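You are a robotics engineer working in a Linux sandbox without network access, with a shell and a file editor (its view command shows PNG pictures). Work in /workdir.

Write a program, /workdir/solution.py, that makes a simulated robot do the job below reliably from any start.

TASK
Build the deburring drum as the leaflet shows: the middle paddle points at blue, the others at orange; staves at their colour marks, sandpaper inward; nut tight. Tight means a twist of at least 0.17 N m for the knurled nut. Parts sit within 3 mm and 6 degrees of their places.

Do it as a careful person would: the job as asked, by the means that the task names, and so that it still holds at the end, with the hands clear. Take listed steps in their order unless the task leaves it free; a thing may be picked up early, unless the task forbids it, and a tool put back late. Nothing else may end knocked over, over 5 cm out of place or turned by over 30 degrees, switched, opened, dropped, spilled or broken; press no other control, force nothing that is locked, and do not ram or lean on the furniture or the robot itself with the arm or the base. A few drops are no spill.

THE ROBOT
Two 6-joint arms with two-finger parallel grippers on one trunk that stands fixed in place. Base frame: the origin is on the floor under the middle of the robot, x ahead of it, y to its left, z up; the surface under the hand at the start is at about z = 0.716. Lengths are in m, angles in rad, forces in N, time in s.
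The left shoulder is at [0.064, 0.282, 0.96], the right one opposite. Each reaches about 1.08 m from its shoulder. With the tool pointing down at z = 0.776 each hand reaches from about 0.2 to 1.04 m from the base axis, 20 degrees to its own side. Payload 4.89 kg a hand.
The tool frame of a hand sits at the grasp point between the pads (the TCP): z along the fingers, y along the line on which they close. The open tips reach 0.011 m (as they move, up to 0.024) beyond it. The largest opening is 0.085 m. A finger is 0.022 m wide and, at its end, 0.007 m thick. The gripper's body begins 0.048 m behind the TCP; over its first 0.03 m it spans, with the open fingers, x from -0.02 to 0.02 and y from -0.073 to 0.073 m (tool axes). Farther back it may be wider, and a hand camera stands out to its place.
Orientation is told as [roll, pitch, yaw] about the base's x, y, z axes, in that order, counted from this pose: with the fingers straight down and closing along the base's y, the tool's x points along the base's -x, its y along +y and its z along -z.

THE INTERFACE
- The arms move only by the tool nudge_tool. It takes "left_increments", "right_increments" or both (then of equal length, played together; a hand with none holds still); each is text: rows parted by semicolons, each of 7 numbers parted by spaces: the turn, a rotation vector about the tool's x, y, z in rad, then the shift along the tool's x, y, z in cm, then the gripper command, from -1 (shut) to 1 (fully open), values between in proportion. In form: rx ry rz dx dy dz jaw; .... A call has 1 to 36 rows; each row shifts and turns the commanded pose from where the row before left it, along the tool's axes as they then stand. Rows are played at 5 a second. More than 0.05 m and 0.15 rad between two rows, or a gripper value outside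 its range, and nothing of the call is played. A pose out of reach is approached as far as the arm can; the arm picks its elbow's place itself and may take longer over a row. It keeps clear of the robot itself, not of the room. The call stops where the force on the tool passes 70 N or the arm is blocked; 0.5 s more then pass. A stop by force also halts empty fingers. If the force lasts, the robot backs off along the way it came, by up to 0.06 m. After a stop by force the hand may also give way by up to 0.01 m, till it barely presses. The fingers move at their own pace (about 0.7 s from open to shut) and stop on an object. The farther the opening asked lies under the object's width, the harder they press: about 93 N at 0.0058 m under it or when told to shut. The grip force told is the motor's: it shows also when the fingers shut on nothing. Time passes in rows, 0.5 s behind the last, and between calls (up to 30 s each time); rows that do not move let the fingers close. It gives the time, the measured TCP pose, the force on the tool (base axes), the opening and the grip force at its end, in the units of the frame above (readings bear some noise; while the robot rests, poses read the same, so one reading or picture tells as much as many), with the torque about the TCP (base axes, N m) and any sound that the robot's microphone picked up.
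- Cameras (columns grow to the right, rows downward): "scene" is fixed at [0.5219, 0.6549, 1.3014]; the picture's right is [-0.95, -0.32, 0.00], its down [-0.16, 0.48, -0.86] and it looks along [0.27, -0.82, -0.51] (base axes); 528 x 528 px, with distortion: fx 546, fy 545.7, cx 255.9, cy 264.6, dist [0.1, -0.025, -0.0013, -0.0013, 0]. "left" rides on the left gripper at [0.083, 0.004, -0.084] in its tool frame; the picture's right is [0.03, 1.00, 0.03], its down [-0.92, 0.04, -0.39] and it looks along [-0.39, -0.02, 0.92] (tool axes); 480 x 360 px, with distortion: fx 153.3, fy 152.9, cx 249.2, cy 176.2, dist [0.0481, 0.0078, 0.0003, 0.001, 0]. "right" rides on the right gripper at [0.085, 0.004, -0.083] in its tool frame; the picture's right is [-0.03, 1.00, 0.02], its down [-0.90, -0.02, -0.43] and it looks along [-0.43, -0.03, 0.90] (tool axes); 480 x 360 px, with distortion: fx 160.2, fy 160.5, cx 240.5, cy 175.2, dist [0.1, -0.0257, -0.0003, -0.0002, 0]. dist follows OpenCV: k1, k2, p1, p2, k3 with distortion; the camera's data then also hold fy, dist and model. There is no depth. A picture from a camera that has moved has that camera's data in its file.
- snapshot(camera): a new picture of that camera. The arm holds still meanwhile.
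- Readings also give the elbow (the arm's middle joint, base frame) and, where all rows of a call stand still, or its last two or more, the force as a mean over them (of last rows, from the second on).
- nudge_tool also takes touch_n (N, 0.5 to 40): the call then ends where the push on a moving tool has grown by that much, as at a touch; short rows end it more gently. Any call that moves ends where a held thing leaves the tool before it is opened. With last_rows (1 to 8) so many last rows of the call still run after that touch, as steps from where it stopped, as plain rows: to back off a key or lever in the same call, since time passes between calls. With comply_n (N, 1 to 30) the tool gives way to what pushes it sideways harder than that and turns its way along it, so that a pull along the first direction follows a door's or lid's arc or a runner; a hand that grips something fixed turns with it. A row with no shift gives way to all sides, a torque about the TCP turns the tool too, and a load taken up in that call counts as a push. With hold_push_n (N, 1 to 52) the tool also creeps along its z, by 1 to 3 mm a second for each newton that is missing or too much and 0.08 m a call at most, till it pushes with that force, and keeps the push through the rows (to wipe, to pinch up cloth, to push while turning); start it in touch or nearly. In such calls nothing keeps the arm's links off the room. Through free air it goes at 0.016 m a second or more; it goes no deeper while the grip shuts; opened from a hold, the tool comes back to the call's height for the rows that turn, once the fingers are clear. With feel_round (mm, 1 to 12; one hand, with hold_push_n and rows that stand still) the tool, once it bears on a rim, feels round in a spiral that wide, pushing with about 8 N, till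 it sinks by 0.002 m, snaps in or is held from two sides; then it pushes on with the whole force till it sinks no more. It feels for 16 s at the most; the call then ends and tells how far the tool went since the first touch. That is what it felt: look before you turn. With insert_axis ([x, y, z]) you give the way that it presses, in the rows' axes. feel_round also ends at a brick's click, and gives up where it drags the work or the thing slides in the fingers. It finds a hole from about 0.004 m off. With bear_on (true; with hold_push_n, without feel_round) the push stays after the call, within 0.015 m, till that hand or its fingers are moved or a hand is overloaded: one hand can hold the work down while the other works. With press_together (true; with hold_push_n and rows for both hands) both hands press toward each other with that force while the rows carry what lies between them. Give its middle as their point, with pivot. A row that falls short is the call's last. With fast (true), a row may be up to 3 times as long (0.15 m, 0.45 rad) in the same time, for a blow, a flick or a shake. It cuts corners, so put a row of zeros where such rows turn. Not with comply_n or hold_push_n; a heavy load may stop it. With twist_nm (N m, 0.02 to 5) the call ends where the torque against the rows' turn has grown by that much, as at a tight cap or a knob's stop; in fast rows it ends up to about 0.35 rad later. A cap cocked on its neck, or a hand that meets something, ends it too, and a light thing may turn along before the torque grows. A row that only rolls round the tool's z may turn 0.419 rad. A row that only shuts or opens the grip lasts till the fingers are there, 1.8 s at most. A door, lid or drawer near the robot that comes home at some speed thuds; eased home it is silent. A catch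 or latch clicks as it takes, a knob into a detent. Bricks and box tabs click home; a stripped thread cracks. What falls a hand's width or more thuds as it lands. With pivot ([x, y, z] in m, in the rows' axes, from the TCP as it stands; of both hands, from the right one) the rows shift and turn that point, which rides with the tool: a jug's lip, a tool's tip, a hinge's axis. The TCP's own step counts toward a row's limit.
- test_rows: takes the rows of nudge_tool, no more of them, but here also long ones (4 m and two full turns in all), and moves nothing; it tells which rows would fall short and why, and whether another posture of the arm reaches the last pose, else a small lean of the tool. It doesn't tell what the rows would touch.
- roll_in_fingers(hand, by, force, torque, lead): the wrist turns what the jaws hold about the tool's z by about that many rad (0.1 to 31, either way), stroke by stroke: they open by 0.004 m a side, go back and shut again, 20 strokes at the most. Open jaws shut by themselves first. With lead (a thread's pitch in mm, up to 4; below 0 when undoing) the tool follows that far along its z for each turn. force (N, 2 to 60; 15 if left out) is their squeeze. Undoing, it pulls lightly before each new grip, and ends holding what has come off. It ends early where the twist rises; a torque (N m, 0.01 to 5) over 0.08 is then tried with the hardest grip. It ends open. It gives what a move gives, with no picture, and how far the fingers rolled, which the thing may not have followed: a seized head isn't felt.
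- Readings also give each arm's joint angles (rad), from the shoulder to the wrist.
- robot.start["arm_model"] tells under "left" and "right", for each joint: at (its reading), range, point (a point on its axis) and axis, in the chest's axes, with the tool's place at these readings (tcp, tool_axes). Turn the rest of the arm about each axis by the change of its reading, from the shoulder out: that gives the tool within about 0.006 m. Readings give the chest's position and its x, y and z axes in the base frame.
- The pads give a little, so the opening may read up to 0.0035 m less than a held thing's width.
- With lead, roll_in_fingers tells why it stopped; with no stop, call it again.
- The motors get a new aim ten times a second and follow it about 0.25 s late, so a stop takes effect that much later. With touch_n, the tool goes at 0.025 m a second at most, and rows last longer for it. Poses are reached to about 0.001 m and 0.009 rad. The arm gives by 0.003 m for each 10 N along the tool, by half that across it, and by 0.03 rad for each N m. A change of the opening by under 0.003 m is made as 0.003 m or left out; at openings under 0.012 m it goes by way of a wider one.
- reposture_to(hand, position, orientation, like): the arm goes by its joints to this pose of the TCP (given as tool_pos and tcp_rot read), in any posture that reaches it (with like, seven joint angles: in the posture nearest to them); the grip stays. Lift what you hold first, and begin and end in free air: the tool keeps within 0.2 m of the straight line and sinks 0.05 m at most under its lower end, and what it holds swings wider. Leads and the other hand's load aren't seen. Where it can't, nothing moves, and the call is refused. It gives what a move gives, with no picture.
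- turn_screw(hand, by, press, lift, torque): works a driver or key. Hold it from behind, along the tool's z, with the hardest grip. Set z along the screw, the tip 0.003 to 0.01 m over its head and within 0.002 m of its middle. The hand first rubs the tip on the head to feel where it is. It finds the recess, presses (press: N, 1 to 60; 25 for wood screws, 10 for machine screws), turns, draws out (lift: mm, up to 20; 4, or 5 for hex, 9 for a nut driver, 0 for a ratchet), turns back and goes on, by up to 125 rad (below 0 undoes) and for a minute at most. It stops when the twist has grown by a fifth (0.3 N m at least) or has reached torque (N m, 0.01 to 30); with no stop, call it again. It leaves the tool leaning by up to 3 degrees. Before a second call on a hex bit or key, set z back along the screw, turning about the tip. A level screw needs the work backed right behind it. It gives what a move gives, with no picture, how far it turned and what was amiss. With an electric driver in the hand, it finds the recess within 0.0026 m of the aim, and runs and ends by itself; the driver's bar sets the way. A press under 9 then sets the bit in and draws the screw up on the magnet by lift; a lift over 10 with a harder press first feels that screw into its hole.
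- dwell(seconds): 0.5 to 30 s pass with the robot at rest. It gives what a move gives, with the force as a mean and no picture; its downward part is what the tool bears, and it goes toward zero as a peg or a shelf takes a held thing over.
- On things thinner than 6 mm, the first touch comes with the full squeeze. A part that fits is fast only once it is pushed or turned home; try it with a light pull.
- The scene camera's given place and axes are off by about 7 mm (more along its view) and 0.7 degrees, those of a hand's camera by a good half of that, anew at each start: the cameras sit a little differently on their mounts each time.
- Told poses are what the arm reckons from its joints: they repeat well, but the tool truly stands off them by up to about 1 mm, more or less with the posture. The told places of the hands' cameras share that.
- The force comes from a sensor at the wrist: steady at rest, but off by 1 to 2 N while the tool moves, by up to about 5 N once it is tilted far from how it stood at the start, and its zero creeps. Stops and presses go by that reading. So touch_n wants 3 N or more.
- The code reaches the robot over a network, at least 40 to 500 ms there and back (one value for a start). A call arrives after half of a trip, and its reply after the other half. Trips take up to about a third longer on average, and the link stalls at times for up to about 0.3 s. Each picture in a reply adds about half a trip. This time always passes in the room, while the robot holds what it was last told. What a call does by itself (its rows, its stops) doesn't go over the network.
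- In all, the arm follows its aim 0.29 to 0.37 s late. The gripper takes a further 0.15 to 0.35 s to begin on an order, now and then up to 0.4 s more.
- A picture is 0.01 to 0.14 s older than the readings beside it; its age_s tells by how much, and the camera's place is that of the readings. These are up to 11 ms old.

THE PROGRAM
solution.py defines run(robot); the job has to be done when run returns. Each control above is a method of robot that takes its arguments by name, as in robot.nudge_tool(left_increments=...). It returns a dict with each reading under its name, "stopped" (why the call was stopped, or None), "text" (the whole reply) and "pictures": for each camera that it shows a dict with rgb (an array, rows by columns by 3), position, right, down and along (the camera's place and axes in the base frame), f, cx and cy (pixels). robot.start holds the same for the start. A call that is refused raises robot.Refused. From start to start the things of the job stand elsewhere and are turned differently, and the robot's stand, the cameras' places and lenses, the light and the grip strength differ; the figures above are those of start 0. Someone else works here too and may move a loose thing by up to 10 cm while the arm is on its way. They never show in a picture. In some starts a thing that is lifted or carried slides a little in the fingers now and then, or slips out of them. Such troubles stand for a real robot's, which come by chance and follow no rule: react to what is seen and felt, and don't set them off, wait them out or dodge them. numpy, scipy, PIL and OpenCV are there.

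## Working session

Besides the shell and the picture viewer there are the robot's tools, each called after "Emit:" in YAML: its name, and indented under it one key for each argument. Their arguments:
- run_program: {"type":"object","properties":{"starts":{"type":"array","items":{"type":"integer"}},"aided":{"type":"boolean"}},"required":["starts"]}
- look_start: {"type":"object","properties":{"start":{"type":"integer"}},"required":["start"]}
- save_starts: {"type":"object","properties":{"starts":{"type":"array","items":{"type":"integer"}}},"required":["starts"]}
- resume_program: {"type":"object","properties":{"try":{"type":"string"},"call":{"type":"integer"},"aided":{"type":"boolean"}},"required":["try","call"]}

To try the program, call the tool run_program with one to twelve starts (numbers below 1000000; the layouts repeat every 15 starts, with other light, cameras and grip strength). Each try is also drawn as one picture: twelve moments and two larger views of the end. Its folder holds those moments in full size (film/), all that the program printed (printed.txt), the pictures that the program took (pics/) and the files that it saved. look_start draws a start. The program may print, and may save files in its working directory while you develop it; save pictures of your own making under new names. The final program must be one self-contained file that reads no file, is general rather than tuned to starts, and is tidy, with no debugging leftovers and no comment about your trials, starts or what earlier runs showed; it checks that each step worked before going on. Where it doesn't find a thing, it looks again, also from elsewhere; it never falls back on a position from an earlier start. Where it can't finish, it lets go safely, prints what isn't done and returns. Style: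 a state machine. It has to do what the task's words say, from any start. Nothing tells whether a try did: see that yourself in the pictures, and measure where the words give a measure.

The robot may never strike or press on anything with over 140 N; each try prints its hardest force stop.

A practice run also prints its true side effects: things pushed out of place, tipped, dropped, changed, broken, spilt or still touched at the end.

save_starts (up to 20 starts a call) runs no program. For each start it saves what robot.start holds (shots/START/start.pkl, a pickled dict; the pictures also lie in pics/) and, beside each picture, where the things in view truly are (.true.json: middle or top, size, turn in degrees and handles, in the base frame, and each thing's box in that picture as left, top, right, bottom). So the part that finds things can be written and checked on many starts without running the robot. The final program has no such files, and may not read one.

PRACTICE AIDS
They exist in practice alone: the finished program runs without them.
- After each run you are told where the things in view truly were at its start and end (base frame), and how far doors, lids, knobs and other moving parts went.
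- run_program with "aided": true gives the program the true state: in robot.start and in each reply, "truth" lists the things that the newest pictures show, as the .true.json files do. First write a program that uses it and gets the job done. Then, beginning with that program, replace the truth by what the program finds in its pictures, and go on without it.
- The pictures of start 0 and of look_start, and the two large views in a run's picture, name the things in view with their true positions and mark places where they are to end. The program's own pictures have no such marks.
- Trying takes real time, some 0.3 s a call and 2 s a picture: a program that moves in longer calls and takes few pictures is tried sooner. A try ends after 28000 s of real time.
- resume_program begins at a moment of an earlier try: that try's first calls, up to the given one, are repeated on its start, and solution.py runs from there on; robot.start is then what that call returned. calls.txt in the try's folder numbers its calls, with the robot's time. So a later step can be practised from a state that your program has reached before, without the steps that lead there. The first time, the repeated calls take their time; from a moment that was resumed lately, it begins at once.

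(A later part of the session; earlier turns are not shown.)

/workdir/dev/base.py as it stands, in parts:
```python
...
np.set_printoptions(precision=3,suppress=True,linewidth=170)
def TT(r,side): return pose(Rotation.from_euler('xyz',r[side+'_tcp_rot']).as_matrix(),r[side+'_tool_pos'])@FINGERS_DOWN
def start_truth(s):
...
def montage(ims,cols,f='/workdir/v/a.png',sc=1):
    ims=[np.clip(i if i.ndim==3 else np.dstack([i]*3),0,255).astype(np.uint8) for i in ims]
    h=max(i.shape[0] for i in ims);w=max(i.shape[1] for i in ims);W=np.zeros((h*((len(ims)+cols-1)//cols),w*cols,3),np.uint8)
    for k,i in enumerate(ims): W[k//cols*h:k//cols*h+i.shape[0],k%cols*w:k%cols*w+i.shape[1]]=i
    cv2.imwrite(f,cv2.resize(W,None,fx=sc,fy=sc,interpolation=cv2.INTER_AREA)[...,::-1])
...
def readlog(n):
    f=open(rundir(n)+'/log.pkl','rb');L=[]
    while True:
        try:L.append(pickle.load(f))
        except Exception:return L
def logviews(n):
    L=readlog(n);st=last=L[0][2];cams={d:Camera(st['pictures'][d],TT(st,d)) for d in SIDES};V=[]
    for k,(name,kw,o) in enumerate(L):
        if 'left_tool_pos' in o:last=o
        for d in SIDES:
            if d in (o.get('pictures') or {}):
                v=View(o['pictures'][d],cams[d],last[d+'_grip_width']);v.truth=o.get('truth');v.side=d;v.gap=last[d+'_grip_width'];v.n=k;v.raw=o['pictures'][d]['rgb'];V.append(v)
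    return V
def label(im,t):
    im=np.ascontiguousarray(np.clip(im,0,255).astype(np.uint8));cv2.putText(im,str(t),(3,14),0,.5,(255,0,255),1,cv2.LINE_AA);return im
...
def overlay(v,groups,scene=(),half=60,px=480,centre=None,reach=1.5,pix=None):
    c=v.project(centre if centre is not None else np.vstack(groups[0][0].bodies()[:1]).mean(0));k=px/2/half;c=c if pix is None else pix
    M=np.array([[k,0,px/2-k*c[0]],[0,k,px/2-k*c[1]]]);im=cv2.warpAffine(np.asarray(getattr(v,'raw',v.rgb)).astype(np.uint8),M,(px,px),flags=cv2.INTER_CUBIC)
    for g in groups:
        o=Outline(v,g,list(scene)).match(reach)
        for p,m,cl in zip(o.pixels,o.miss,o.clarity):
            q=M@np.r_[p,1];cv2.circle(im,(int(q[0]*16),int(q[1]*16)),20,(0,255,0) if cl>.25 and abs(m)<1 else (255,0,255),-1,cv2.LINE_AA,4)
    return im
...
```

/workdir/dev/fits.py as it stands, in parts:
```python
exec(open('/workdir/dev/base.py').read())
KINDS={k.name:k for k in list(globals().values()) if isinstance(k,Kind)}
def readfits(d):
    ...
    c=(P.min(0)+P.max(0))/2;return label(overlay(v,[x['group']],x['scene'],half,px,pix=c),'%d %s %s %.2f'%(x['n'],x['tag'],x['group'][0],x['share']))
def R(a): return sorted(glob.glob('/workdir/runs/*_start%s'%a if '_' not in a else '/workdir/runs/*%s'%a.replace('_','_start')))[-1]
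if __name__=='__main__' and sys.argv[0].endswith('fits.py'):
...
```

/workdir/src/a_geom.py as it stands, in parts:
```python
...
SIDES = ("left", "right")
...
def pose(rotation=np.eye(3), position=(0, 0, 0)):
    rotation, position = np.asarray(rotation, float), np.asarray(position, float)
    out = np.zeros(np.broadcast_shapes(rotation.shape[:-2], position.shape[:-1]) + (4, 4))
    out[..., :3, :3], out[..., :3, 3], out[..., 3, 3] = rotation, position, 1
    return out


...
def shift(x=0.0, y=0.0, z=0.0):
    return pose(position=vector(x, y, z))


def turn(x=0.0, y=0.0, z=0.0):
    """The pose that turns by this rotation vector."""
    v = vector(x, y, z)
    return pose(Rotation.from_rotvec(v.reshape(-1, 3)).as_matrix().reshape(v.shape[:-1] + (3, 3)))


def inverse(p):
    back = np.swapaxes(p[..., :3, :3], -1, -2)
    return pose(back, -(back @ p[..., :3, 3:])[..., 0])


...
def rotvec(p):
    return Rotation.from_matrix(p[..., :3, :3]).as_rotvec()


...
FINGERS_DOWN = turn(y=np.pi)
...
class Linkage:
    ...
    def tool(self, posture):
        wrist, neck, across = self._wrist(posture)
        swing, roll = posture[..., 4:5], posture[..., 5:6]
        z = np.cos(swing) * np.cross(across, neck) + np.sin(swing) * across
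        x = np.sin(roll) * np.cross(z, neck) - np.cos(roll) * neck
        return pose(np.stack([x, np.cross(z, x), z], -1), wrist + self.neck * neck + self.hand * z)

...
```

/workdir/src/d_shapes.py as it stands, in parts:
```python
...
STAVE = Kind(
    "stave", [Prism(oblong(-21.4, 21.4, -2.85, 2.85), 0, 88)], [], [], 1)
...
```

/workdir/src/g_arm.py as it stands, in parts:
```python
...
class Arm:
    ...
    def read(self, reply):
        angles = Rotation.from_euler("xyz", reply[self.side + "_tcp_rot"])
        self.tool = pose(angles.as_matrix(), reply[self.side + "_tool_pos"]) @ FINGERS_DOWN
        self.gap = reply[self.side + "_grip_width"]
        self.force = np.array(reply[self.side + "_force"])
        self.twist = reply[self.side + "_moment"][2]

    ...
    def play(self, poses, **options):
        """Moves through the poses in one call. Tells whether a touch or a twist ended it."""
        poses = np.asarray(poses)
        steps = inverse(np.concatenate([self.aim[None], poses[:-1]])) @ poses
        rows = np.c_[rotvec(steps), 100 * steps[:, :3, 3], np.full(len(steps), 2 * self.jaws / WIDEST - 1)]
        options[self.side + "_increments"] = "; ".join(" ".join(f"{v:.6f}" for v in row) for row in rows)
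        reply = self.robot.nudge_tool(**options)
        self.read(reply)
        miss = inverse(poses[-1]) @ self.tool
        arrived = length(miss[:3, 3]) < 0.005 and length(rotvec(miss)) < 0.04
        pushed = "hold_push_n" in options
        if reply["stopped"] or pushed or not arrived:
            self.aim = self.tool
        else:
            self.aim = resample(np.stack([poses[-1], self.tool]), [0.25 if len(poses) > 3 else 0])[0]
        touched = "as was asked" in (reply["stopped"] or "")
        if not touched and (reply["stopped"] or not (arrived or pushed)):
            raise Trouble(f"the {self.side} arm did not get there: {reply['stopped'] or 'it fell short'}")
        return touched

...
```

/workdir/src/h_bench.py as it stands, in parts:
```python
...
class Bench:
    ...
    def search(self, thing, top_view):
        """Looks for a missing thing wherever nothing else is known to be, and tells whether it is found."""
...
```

```bash
cd /workdir && export OMP_NUM_THREADS=1 OPENBLAS_NUM_THREADS=1 && cat > dev/cmd.py <<'E'
exec(open('/workdir/dev/base.py').read())
a,n0,n1=sys.argv[1].split(':');d=sorted(glob.glob('/workdir/runs/*_start%s'%a if '_' not in a else '/workdir/runs/*%s'%a.replace('_','_start')))[-1]
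L=readlog(d);prev={}
for n,(name,kw,o) in enumerate(L):
    for side in SIDES:
        if side+'_tool_pos' not in o: continue
        T=TT(o,side)
        if int(n0)<=n<=int(n1) and side+'_increments' in kw:
            rows=np.array([[float(x) for x in r.split()] for r in kw[side+'_increments'].split(';')]);P=prev[side].copy();m=None
            import re
            m=re.search(r'row (\d+)',o['stopped'] or '');k=int(m[1]) if m else len(rows)
            for r in rows[:k]:P=P@shift(*r[3:6]/100)@turn(*r[:3])
            print(n,'rows %d/%d'%(k,len(rows)),'cmd',((P-prev[side])[:3,3]*1e3).round(1),'got',((T-prev[side])[:3,3]*1e3).round(1),'rot',(rotvec(T@inverse(prev[side]))*1e3).round(0),'F',np.round(o[side+'_force'],1),'M',np.round(o[side+'_moment'],2),'%.1f'%(o[side+'_grip_width']*1e3),(o['stopped'] or '')[-int(sys.argv[2]):] if len(sys.argv)>2 else '')
        prev[side]=T
E
python dev/cmd.py 28:142:165; python dev/cmd.py 28:147:147 300; grep -n "" runs/018_start28/dbg.txt | sed -n '58,72p' | cut -c1-150
```

```text
142 rows 8/8 cmd [-0.  -0.1 30. ] got [ 0.3 -0.1 30.2] rot [0. 0. 0.] F [-1.6  0.2 -1.2] M [-0.1  -0.23  0.11] 6.1 
143 rows 23/23 cmd [-137.5  -40.1   37.2] got [-137.5  -40.9   37.8] rot [   -1.     8. -2341.] F [-0.3  0.5 -0.7] M [-0.03  0.01 -0.04] 6.1 
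144 rows 23/23 cmd [ 142.3 -210.1   31.5] got [ 143.  -208.9   31.9] rot [   -7.    -3. -2327.] F [ 0.8 -0.3 -1. ] M [0.02 0.02 0.05] 5.6 
146 rows 2/2 cmd [-0.   0.3 -0. ] got [-0.1  0.   0.3] rot [  8.   1. -17.] F [ 0.8  0.  -1. ] M [-0.04  0.    0.02] 5.6 
147 rows 28/31 cmd [ -0.1   0.1 -91.6] got [  0.9  -0.1 -87.9] rot [-2.  0.  1.] F [-0.1 -1.  -1.4] M [-0.06  0.    0.04] 5.6 
148 rows 6/6 cmd [-0.1  1.9  2. ] got [-0.6  2.9  2.6] rot [ 2. -0. -1.] F [ 0.8 -0.5 -1.5] M [ 0.02 -0.02  0.07] 5.6 
149 rows 6/23 cmd [ 0.1 -0.2 -5.8] got [ 0.9 -0.1 -0.5] rot [0. 0. 0.] F [ 0.6 -0.2 -0.5] M [0.01 0.   0.03] 5.6 
150 rows 6/6 cmd [ 0.6 -1.5  2. ] got [ 0.5 -1.9  2.1] rot [0. 1. 9.] F [ 0.9 -0.6 -1.4] M [0.03 0.01 0.03] 5.6 
151 rows 8/24 cmd [ 0.   0.1 -8.3] got [-0.1 -0.3 -3.2] rot [-2.  0. -1.] F [ 0.8 -1.  -0.8] M [-0.04  0.02  0.03] 5.6 
152 rows 4/4 cmd [ 0.2 -0.4  2. ] got [-0.2  0.2  2.8] rot [-7. -4. -8.] F [ 0.8 -0.4 -1.5] M [ 0.02 -0.04  0.02] 5.6 
153 rows 7/23 cmd [ 0.1 -0.2 -7.2] got [-0.2  0.  -3.3] rot [-1.  5. -1.] F [-1.2 -0.7  0. ] M [0.01 0.12 0.05] 5.6 
154 rows 6/6 cmd [-0.4 -1.1  2. ] got [ 0.2 -1.1  1.4] rot [ 14. -13.  10.] F [ 0.6 -0.1 -1.3] M [-0.02 -0.03  0.02] 5.6 
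155 rows 7/23 cmd [-0.1  0.  -6.9] got [-0.4 -0.1 -2.3] rot [-1.  5. -1.] F [-0.8 -0.4 -1.5] M [-0.05  0.17  0.01] 5.6 
156 rows 6/6 cmd [-1.1  0.7  2. ] got [-0.9 -0.2  2.8] rot [-1.  3. -8.] F [ 0.9 -0.2 -1.4] M [-0.01 -0.01  0.03] 5.6 
157 rows 7/22 cmd [-0.   0.2 -7.1] got [ 0.4  0.5 -2. ] rot [0. 0. 0.] F [ 1.  -0.7 -1.3] M [ 0.   -0.06  0.04] 5.6 
158 rows 6/6 cmd [-0.6  1.5  2. ] got [-0.6  1.9  2.2] rot [0. 0. 0.] F [ 0.8 -0.6 -1.4] M [ 0.03 -0.02  0.04] 5.6 
159 rows 7/23 cmd [ 0.  -0.1 -7.1] got [ 0.3 -0.6 -1.4] rot [-5.  4.  1.] F [ 0.9 -0.6 -0.8] M [-0.02 -0.03  0.04] 6.1 
160 rows 6/6 cmd [0.7 1.8 2. ] got [-0.2  2.3  2.3] rot [2. 1. 9.] F [ 0.3 -0.3 -1.5] M [ 0.   -0.07  0.05] 5.6 
161 rows 6/24 cmd [ 0.2 -0.1 -5.8] got [ 0.3 -0.1 -0.9] rot [-0. -1.  0.] F [ 0.7 -0.7 -0.5] M [ 0.03 -0.06  0.06] 5.6 
162 rows 6/6 cmd [ 1.9 -0.8  2. ] got [ 1.2 -0.8  1.8] rot [ 1. -7. -9.] F [ 0.7 -0.2 -1.3] M [-0.03 -0.02  0.01] 5.6 
163 rows 8/25 cmd [ 0.2 -0.  -8.3] got [ 0.6  0.2 -2. ] rot [ 2. -0.  1.] F [ 0.4 -0.2 -0.3] M [-0.03 -0.04  0.02] 5.6 
164 rows 6/6 cmd [ 0.8 -1.4  2. ] got [ 0.7 -1.9  1.7] rot [-3.  9. -0.] F [ 0.6 -0.3 -1.1] M [-0.02  0.    0.04] 5.6 
165 rows 8/25 cmd [ 0.   0.1 -8.2] got [-0.3 -0.1 -3.2] rot [-2.  3. -1.] F [-1.  -0.7  0.1] M [-0.01  0.13  0.04] 5.6 
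147 rows 28/31 cmd [ -0.1   0.1 -91.6] got [  0.9  -0.1 -87.9] rot [-2.  0.  1.] F [-0.1 -1.  -1.4] M [-0.06  0.    0.04] 5.6 stopped in row 28 (left hand): the force on the tool changed by as much as was asked; the commanded pose now lies on the row's line, as far along as the tool got
58:[128 305] try [ 1.  -0.5] high 12.9 True [-0.5 -1.1  1.2]
59:[130 312] try [ 0.  -1.1] high -0.2 True [-0.1 -1.1  1.4]
60:[134 317]   locate base 0.89 [0.6 0.1 0.0 0.0 0.0 0.3] ERR [0.4 0.3 -0.8 0.3]
61:[134 317]   seated stave 0.87 [0.9 0.8 -0.0 -0.6 -0.5 0.2] ERR [0.0 0.5 -0.3 0.5]
62:[134 317] MOVE orange stave -> orange stave left lean 38 cost 0.7 cpu 17
63:[138 330]   locate rack 0.89 [-0.1 -0.9 0.0 0.0 0.0 -0.1] ERR [0.0 -0.3 -0.4 0.3]
64:[140 336] gap 6.1000000000000005 5.857694123636038 [-1.6  0.4  0. ]
65:[141 336]   gripped orange stave 0.81 [0.0 0.5 0.0 0.0 -0.0 -0.0] ERR [-0.9 -0.1 -0.3 -0.0] tilt 1
66:[145 349]   carried orange stave ERR [-0.2 -0.1 -0.4 -0.5] 0.0056
67:[145 349]   held orange stave 0.78 [1.5 -0.1 0.2 -0.0 -1.0 -0.0] ERR [0.5 -0.2 -0.2 -0.5]
68:[145 349]   locate base 0.92 [0.2 0.1 0.0 -0.0 0.0 -0.6] ERR [0.5 0.4 -0.8 -0.3]
69:[147 356] try [0 0] high 12.3 True [-0.1 -1.  -1.4]
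70:[149 360] try [0.  1.1] high 14.4 True [ 0.6 -0.2 -0.5]
71:[151 364] try [1.  0.6] high 13.3 True [ 0.8 -1.  -0.8]
72:[153 368] try [ 1.  -0.5] high 12.8 True [-1.2 -0.7  0. ]
```

```bash
cd /workdir && export OMP_NUM_THREADS=1 OPENBLAS_NUM_THREADS=1 && cat > dev/x_feel.py <<'E'

def run(robot):
    np.set_printoptions(precision=3, suppress=True, linewidth=200)
    st = robot.start
    side = min(SIDES, key=lambda s: st[s + '_tool_pos'][2])
    def T(r): return pose(Rotation.from_euler('xyz', r[side + '_tcp_rot']).as_matrix(), r[side + '_tool_pos']) @ FINGERS_DOWN
    t0 = T(st)
    r = robot.nudge_tool(**{side + '_increments': '0 0 0 0 0 0 -1; 0 0 0 0 0 0 -1'}, hold_push_n=8, feel_round=4, insert_axis=list(-t0[2, :3]))
    print((T(r) - t0)[:3, 3] * 1e3, rotvec(T(r) @ inverse(t0)) * 1e3, r['time'] - st['time'])
    print({k: v for k, v in r.items() if k not in ('text', 'pictures', 'truth') and 'chest' not in k and 'joint' not in k and 'elbow' not in k})
    print(' ' * 3000)
E
cat src/a_geom.py dev/x_feel.py > solution.py; grep -n " try " runs/018_start26/dbg.txt | sed -n '7,12p'; grep " try " runs/018_start21/dbg.txt | head -12; head -3 runs/018_start28/calls.txt | cut -c1-200; sed -n '147,148p' runs/018_start28/calls.txt | cut -c1-100
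```

```text
36:[91 225] try [0 0] high 70.0 True [ 0.5 -1.3 -0.9]
37:[93 229] try [0.  1.1] high 69.9 True [ 1.3 -1.1 -1.1]
38:[95 233] try [1.  0.6] high 69.9 True [ 0.4 -0.9 -1. ]
39:[97 236] try [ 1.  -0.5] high 69.6 True [ 0.2 -1.3 -0.9]
40:[99 240] try [ 0.  -1.1] high 70.7 True [ 0.2 -0.2 -0.8]
41:[101 244] try [-1.  -0.6] high 71.2 True [ 0.1 -0.2 -0.7]
[46 127] try [0 0] high 121.1 True [0.  0.3 3.2]
[48 131] try [0.  1.1] high 121.9 True [ 0.9 -1.3  4.2]
[50 134] try [1.  0.6] high 121.1 True [-0.2 -0.5  3.1]
[54 148] try [ 1.  -0.5] high 0.1 True [-0.6  0.9  4. ]
[70 186] try [0 0] high 99.6 True [ 0.6 -1.9 -0.1]
[72 190] try [0.  1.1] high 99.5 True [ 1.7 -2.5  0.2]
[74 193] try [1.  0.6] high 101.5 True [ 1.1 -2.3  0.8]
[76 197] try [ 1.  -0.5] high 99.8 True [ 0.2 -2.9  0.7]
[78 201] try [ 0.  -1.1] high 99.1 True [ 0.5 -2.4  1. ]
[80 205] try [-1.  -0.6] high 98.5 True [ 0.9 -2.1 -0.2]
[83 217] try [-1.   0.6] high 0.2 True [ 1.4 -2.2  1.6]
[102 269] try [0 0] high 0.1 True [ 1.  -2.   1.3]
1 2.9 s nudge_tool
2 8.2 s nudge_tool
3 8.3 s snapshot
147 356.5 s nudge_tool
148 358.4 s nudge_tool
```

Emit:
resume_program:
  try: "018_start28"
  call: 147

```text
start 28: the program ran to its end; ended at 375 s after 1 calls; force stops 0; side effects: drum stave is still touched; picture: runs/019_start28/film.png
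truly, at the start (base frame, m): drum base middle [0.792, -0.202, 0.8], turned 179.0 degrees; sanding stave middle [0.772, -0.006, 0.772], turned 87.0 degrees; sanding stave middle [0.873, -0.011, 0.772], turned -93.0 degrees; sanding stave middle [0.87, -0.086, 0.772], turned -94.0 degrees; sanding stave middle [0.819, -0.083, 0.772], turned 87.0 degrees; sanding stave middle [0.768, -0.081, 0.772], turned -93.0 degrees; sanding stave middle [0.823, -0.009, 0.772], turned 87.0 degrees; drum paddle middle [0.635, 0.073, 0.735], turned -73.0 degrees; drum paddle middle [0.639, -0.087, 0.735], turned -92.0 degrees; drum paddle middle [0.66, -0.316, 0.735], turned 115.0 degrees; drum end disc middle [0.756, -0.415, 0.738], turned 147.0 degrees; ball bearing middle [0.555, -0.149, 0.729], turned 59.0 degrees; drive pulley middle [0.541, -0.244, 0.732], turned -88.0 degrees; knurled nut middle [0.551, -0.372, 0.732], turned 77.0 degrees; press punch middle [0.665, 0.247, 0.752], turned -94.0 degrees; press punch middle [0.703, 0.244, 0.752], turned -94.0 degrees
truly, at the end (base frame, m): drum base middle [0.789, -0.2, 0.8], turned 179.0 degrees; sanding stave middle [0.789, -0.245, 0.772], turned 178.0 degrees; sanding stave middle [0.873, -0.011, 0.772], turned -93.0 degrees; sanding stave middle [0.829, -0.179, 0.772], turned -61.0 degrees; sanding stave middle [0.819, -0.083, 0.772], turned 87.0 degrees; sanding stave middle [0.768, -0.081, 0.772], turned -93.0 degrees; sanding stave middle [0.822, -0.009, 0.772], turned 87.0 degrees; drum paddle middle [0.789, -0.208, 0.795], turned 180.0 degrees; drum paddle middle [0.783, -0.197, 0.754], turned 59.0 degrees; drum paddle middle [0.79, -0.193, 0.775], turned -1.0 degrees; drum end disc middle [0.756, -0.415,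 0.738], turned 147.0 degrees; ball bearing middle [0.555, -0.149, 0.729], turned 59.0 degrees; drive pulley middle [0.541, -0.244, 0.732], turned -88.0 degrees; knurled nut middle [0.551, -0.372, 0.732], turned 77.0 degrees; leaflet middle [0.99, -0.243, 0.835], turned -100.0 degrees; stave rack middle [0.821, -0.046, 0.734], turned -93.0 degrees
```

```bash
cd /workdir && cat runs/019_start28/printed.txt | cut -c1-1500 | head
```

```text
[  0.4   0.9 -12.6] [  1.514  -2.049 -12.771] 18.100000000000023
{'stopped': None, 'time': 374.6, 'left_tool_pos': [0.7777, -0.2449, 0.823], 'left_tcp_rot': [-0.002, 0.663, 3.103], 'left_force': [0.2, 0.1, 5.5], 'left_mean force': [0.35, -0.45, 6.35], 'left_moment': [-0.04, 0.08, 0.24], 'left_grip_width': 0.0061, 'left_gripper_force': 86.1, 'right_tool_pos': [0.4769, -0.5944, 1.0496], 'right_tcp_rot': [-0.002, -0.005, -0.7], 'right_force': [-0.2, -0.6, 0.4], 'right_mean force': [-0.25, -0.81, 0.45], 'right_moment': [0.06, -0.01, -0.03], 'right_grip_width': 0.0141, 'right_gripper_force': 0.1, 'the left tool went since the first touch': [0.0005, 0.0003, -0.0001]}
                                                                                                                                                                                                                                                                                                                                                                                                                                                                                                                                                                                                                                                                                                                                                                                                                                                                                                                                                                                                                                                                                                                                                                                                                                                                                                                                    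                                                                                                                                                                                                                        
```

Emit:
resume_program:
  try: "018_start26"
  call: 91

```text
start 26: the program ran to its end; ended at 247 s after 1 calls; force stops 0; side effects: drum paddle is still touched; picture: runs/020_start26/film.png
truly, at the start (base frame, m): drum base middle [0.82, 0.026, 0.801], turned -77.0 degrees; sanding stave middle [0.921, 0.215, 0.773], turned -126.0 degrees; sanding stave middle [0.839, 0.275, 0.773], turned 52.0 degrees; sanding stave middle [0.882, 0.335, 0.773], turned -126.0 degrees; sanding stave middle [0.965, 0.275, 0.773], turned -126.0 degrees; sanding stave middle [0.88, 0.245, 0.773], turned -126.0 degrees; sanding stave middle [0.924, 0.305, 0.773], turned 54.0 degrees; drum paddle middle [0.759, 0.282, 0.736], turned 39.0 degrees; drum paddle middle [0.707, 0.187, 0.736], turned 7.0 degrees; drum paddle middle [0.773, -0.114, 0.736], turned -109.0 degrees; drum end disc middle [0.88, -0.212, 0.739], turned -84.0 degrees; ball bearing middle [0.9, -0.079, 0.73], turned 61.0 degrees; drive pulley middle [0.65, -0.256, 0.733], turned 99.0 degrees; knurled nut middle [0.662, -0.077, 0.733], turned 8.0 degrees; press punch middle [0.746, 0.446, 0.752], turned -75.0 degrees; thumb nut middle [0.686, 0.4, 0.733], turned -91.0 degrees
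truly, at the end (base frame, m): drum base middle [0.822, 0.026, 0.8], turned -76.0 degrees; sanding stave middle [0.921, 0.215, 0.773], turned -126.0 degrees; sanding stave middle [0.839, 0.275, 0.773], turned 52.0 degrees; sanding stave middle [0.882, 0.335, 0.773], turned -126.0 degrees; sanding stave middle [0.965, 0.275, 0.773], turned -126.0 degrees; sanding stave middle [0.88, 0.245, 0.773], turned -126.0 degrees; sanding stave middle [0.924, 0.305, 0.773], turned 54.0 degrees; drum paddle middle [0.817, 0.031, 0.796], turned 43.0 degrees; drum paddle middle [0.83, 0.027, 0.755], turned -76.0 degrees; drum paddle middle [0.824, 0.033, 0.776], turned -14.0 degrees; drum end disc middle [0.88, -0.212, 0.739], turned -84.0 degrees; ball bearing middle [0.9, -0.079, 0.73], turned 61.0 degrees; drive pulley middle [0.65, -0.256, 0.733], turned 99.0 degrees; knurled nut middle [0.662, -0.077, 0.733], turned 8.0 degrees; leaflet middle [1.088, 0.025, 0.84], turned -93.0 degrees; stave rack middle [0.902, 0.275, 0.735], turned -126.0 degrees
```

```bash
cd /workdir && cat runs/020_start26/printed.txt | cut -c1-900 | grep -v '^ *$'; grep -B8 -m1 "^\[91 " runs/018_start26/dbg.txt | cut -c1-150; rm -rf runs/01[2-4]_* 2>/dev/null; du -sh runs; df -h /workdir | tail -1
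```

```text
[  0.5   0.1 -70. ] [ -4.319  -8.545 -20.69 ] 21.5
{'stopped': None, 'time': 246.8, 'left_tool_pos': [0.8195, 0.0288, 0.8191], 'left_tcp_rot': [-0.004, 0.62, 2.314], 'left_force': [-3.5, -1.6, 8.5], 'left_mean force': [0.17, -1.19, 5.61], 'left_moment': [-0.03, 0.06, 0.01], 'left_grip_width': 0.025, 'left_gripper_force': 84.9, 'right_tool_pos': [0.4759, -0.5947, 1.0484], 'right_tcp_rot': [-0.002, 0.002, -0.696], 'right_force': [-0.1, 0.2, 0.7], 'right_mean force': [-0.16, 0.2, 0.7], 'right_moment': [-0.04, -0.01, 0.01], 'right_grip_width': 0.085, 'right_gripper_force': 0.0, 'the left tool went since the first touch': [0.0002, -0.0001, -0.0001]}
[78 193]   seated paddle 0.71 [-0.3 0.1 0.4 0.0 -0.0 2.1] ERR [0.7 -0.2 -0.5 -0.1]
[78 193] MOVE paddle -> upper paddle left lean 35 cost 0.4 cpu 16
[82 206]   locate paddle 0.77 [-0.0 -0.3 0.0 -0.0 -0.0 -0.3] ERR [0.8 -0.1 -0.9 -0.7]
[84 212] gap 25.0 24.820838656497255 [ 0.  -1.   0.1]
[85 212]   gripped paddle 0.81 [-0.6 -0.2 0.1 -0.0 -0.0 0.2] ERR [-0.0 0.3 -0.8 -0.7]
[88 218]   carried paddle ERR [0.5 -0.5 -0.9 0.5] tilt 1 0.025
[88 218]   held paddle 0.85 [-0.4 0.9 1.7 1.9 1.1 -0.0] ERR [0.4 0.1 0.8 0.5] tilt 1
[88 218]   locate base 0.90 [0.1 0.2 0.0 -0.0 0.0 0.1] ERR [1.2 0.4 -0.8 -0.2]
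[91 225] try [0 0] high 70.0 True [ 0.5 -1.3 -0.9]
969M	runs
/dev/vda        252G  2.4G   79G   3% /
```

```bash
cd /workdir && export OMP_NUM_THREADS=1 OPENBLAS_NUM_THREADS=1 && cat > dev/t_held.py <<'E'
exec(open('/workdir/dev/fits.py').read())
ims=[]
for a,n in (('23',126),('25',115),('33',164),('27',None)):
    F=readfits(R(a));k=[i for i,x in enumerate(F) if x['tag']=='held' and (x['n']==n or (n is None and x['group'][0].kind is STAVE and x['view'].tool[2,0]<0))][0]
    for x in (F[k-1],F[k]):
        ims.append(label(overlay(x['view'],[x['group']],x['scene'],110,400,pix=np.array([240,240])),'%s %d %s %.2f'%(a,x['n'],x['tag'],x['share'])))
montage(ims,4)
E
sed -i "s#'/workdir/runs/\*_start%s'%a if#'/workdir/runs/*_start%s/dbg.txt'%a if#; s#'/workdir/runs/\*%s'%a.replace('_','_start')))\[-1\]#'/workdir/runs/*%s/dbg.txt'%a.replace('_','_start')))[-1][:-8]#" dev/fits.py dev/cmd.py; python dev/t_held.py
```

```text
(no output)
```

View /workdir/v/a.png

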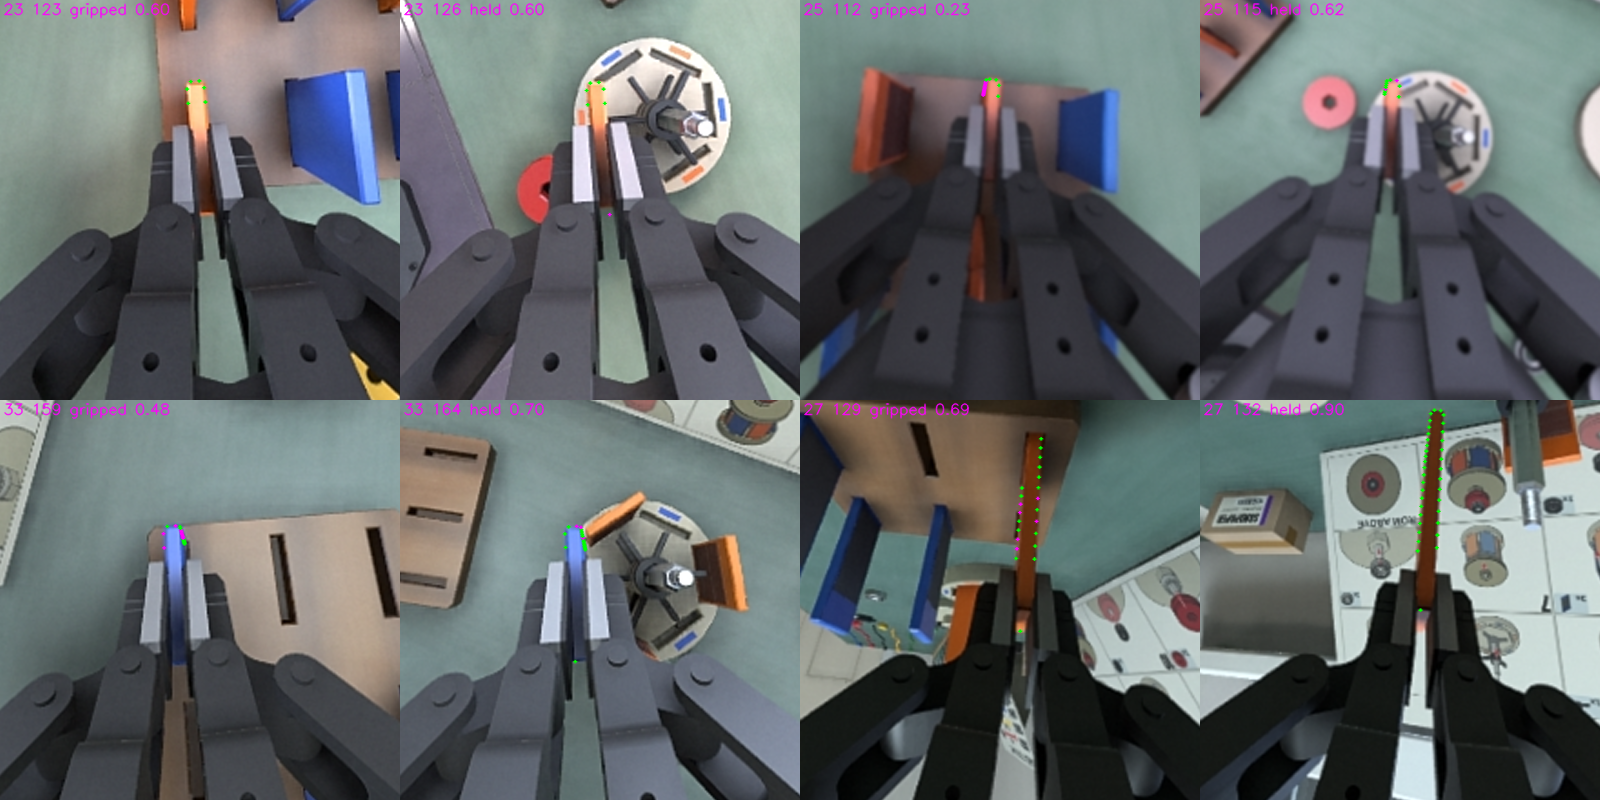

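```bash
cd /workdir && for s in 22 32; do sed -n '/MOVE pulley/,$p' runs/018_start$s/dbg.txt | cut -c1-170 | grep -v "gap\|held"| sed -n '1,10p;14,40p'; done; python dev/cmd.py 22:286:291 90
```

```text
[241 656] MOVE pulley -> pulley right lean 0 cost 0.0 cpu 19
[244 662]   locate pulley 0.90 [-0.2 0.5 0.0 -0.0 0.0 -0.6] ERR [0.3 0.1 -0.2 -0.7]
[247 669]   gripped pulley 0.88 [-0.4 0.4 0.4 0.0 -0.0 -1.4] ERR [0.2 0.8 0.2 -0.8]
[250 677]   carried pulley ERR [-0.0 0.0 -0.0 -1.2] 0.0544
[250 677]   locate base 0.91 [0.0 -0.1 0.0 -0.0 -0.0 0.5] ERR [0.3 -0.7 0.1 -1.9]
[253 687] try [0 0] high 0.3 True [-0.5  0.6  0.1]
[257 693]   locate base 0.93 [-0.1 0.0 0.0 -0.0 0.0 -0.2] ERR [0.2 -0.7 0.1 -2.1]
[257 693]   seated pulley 0.91 [-0.2 0.5 -0.2 0.0 -0.0 -0.9] ERR [0.0 -0.2 0.1 -2.0]
[257 693] MOVE nut -> nut right lean 0 cost 1.0 cpu 19
[260 699]   locate nut 0.66 [0.3 0.2 0.0 0.0 -0.0 0.0] ERR [0.6 0.5 -0.9 -0.0]
[268 720] try [0 0] high 8.3 True [ 1.3 -0.3 -0.1]
[268 720] TIGHTEN
[269 725] stroke 0 False False 0.0 [-3.1 -2.7  4.4] [-0.214 -0.136 26.752] None
[270 725]     [('base', 112.0, 0.713), ('lley', -8.0, 0.842), (' nut', -154.0, 0.866)]
[274 741] stroke 1 False False 0.02 [-1.1 -1.1  5.4] [ 0.786  0.864 23.252] None
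[275 741]     [('base', 112.0, 0.713), ('lley', -9.0, 0.842), (' nut', -120.0, 0.865)]
[279 755] stroke 2 False False 0.01 [-1.3  0.6  5.9] [ 0.486  0.264 20.052] None
[280 755]     [('base', 112.0, 0.713), ('lley', -9.0, 0.842), (' nut', -86.0, 0.864)]
[284 769] stroke 3 False False -0.02 [-0.8  0.8  3.7] [-0.314 -0.636 16.552] None
[285 769]     [('base', 111.0, 0.713), ('lley', -9.0, 0.842), (' nut', -53.0, 0.863)]
[289 779] ODD {'stopped': 'stopped in row 5 (right hand): the torque grew by the amount asked; the commanded pose is now the measured one'}
[289 779] TROUBLE the right arm did not get there: stopped in row 5 (right hand): the torque grew by the amount asked; the commanded pose is now the measured one
[289 779] RECOVER
[289 779] LEAVE
[290 780] TROUBLE the right arm did not get there: it fell short
[247 650] MOVE pulley -> pulley right lean 0 cost 0.0 cpu 20
[250 655]   locate pulley 0.86 [-0.1 -0.1 0.0 0.0 0.0 -0.3] ERR [0.3 0.5 -0.1 -1.2]
[253 663]   gripped pulley 0.86 [0.6 0.1 0.1 -0.0 -0.0 0.0] ERR [0.6 0.5 -0.0 -1.2]
[256 671]   carried pulley ERR [0.2 1.0 -0.3 -1.5] tilt 1 0.0544
[256 671]   locate base 0.93 [0.0 -0.1 0.0 -0.0 -0.0 -0.3] ERR [-0.5 1.1 -0.4 0.3]
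[259 681] try [0 0] high 0.2 True [-0.3  0.   1.1]
[263 687]   locate base 0.94 [0.5 -0.0 0.0 0.0 0.0 0.1] ERR [0.0 1.1 -0.4 0.4]
[263 687]   seated pulley 0.94 [0.3 -0.1 0.1 -0.0 -0.0 -0.1] ERR [0.3 1.0 0.2 -1.7]
[263 687] MOVE nut -> nut right lean 0 cost 1.0 cpu 20
[266 692]   locate nut 0.59 [0.6 0.3 0.0 -0.0 -0.0 0.0] ERR [0.6 0.5 -0.7 -0.0]
[274 712] try [0 0] high 7.5 True [-0.2  0.9  0.5]
[274 712] TIGHTEN
[275 716] stroke 0 False False 0.02 [-2.6  1.5  3.8] [-0.158 -1.013 26.588] None
[276 716]     [('base', -97.0, 0.721), ('lley', 23.0, 0.849), (' nut', 103.0, 0.873)]
[280 733] stroke 1 False False 0.04 [-1.2 -1.2  6.4] [ 0.842 -0.213 23.588] None
[281 733]     [('base', -97.0, 0.721), ('lley', 23.0, 0.849), (' nut', 137.0, 0.872)]
[285 747] stroke 2 False False 0.03 [-1.2 -3.4  4. ] [-0.358 -0.813 20.188] None
[286 747]     [('base', -98.0, 0.721), ('lley', 23.0, 0.849), (' nut', 171.0, 0.87)]
[290 761] stroke 3 False False 0.03 [ 0.7 -1.   4.2] [ 0.142 -0.013 16.888] None
[291 761]     [('base', -98.0, 0.721), ('lley', 23.0, 0.849), (' nut', -156.0, 0.869)]
[295 771] ODD {'stopped': 'stopped in row 5 (right hand): the torque grew by the amount asked; the commanded pose is now the measured one'}
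[295 771] TROUBLE the right arm did not get there: stopped in row 5 (right hand): the torque grew by the amount asked; the commanded pose is now the measured one
[295 771] RECOVER
[295 771] LEAVE
[297 780] TROUBLE the right arm did not get there: it fell short
286 rows 1/1 cmd [0. 0. 0.] got [0. 0. 0.] rot [-1. -1. -2.] F [ 0.  -0.4 -0.3] M [ 0.03  0.   -0.02] 40.0 
287 rows 16/16 cmd [ 0.3  0.6 -0. ] got [ 0.5  0.8 -2. ] rot [  -1.    2. -581.] F [0.  0.3 0.1] M [-0.07  0.   -0.01] 40.0 
288 rows 1/1 cmd [0. 0. 0.] got [-0.1 -0.2  0.8] rot [ 2. -0.  0.] F [-0.4 -1.7  2.3] M [-0.04 -0.03 -0.01] 31.3 
289 rows 5/21 cmd [0. 0. 0.] got [-0.4  0.5  0. ] rot [   0.    0. -323.] F [ 0.  -0.2  0. ] M [-0.08 -0.07 -0.02] 31.3 ght hand): the torque grew by the amount asked; the commanded pose is now the measured one
290 rows 1/1 cmd [0. 0. 0.] got [ 0.6 -0.4  0. ] rot [ 0.  0. 46.] F [-0.1  0.2 -0.2] M [-0.05 -0.02 -0.01] 39.6 
```

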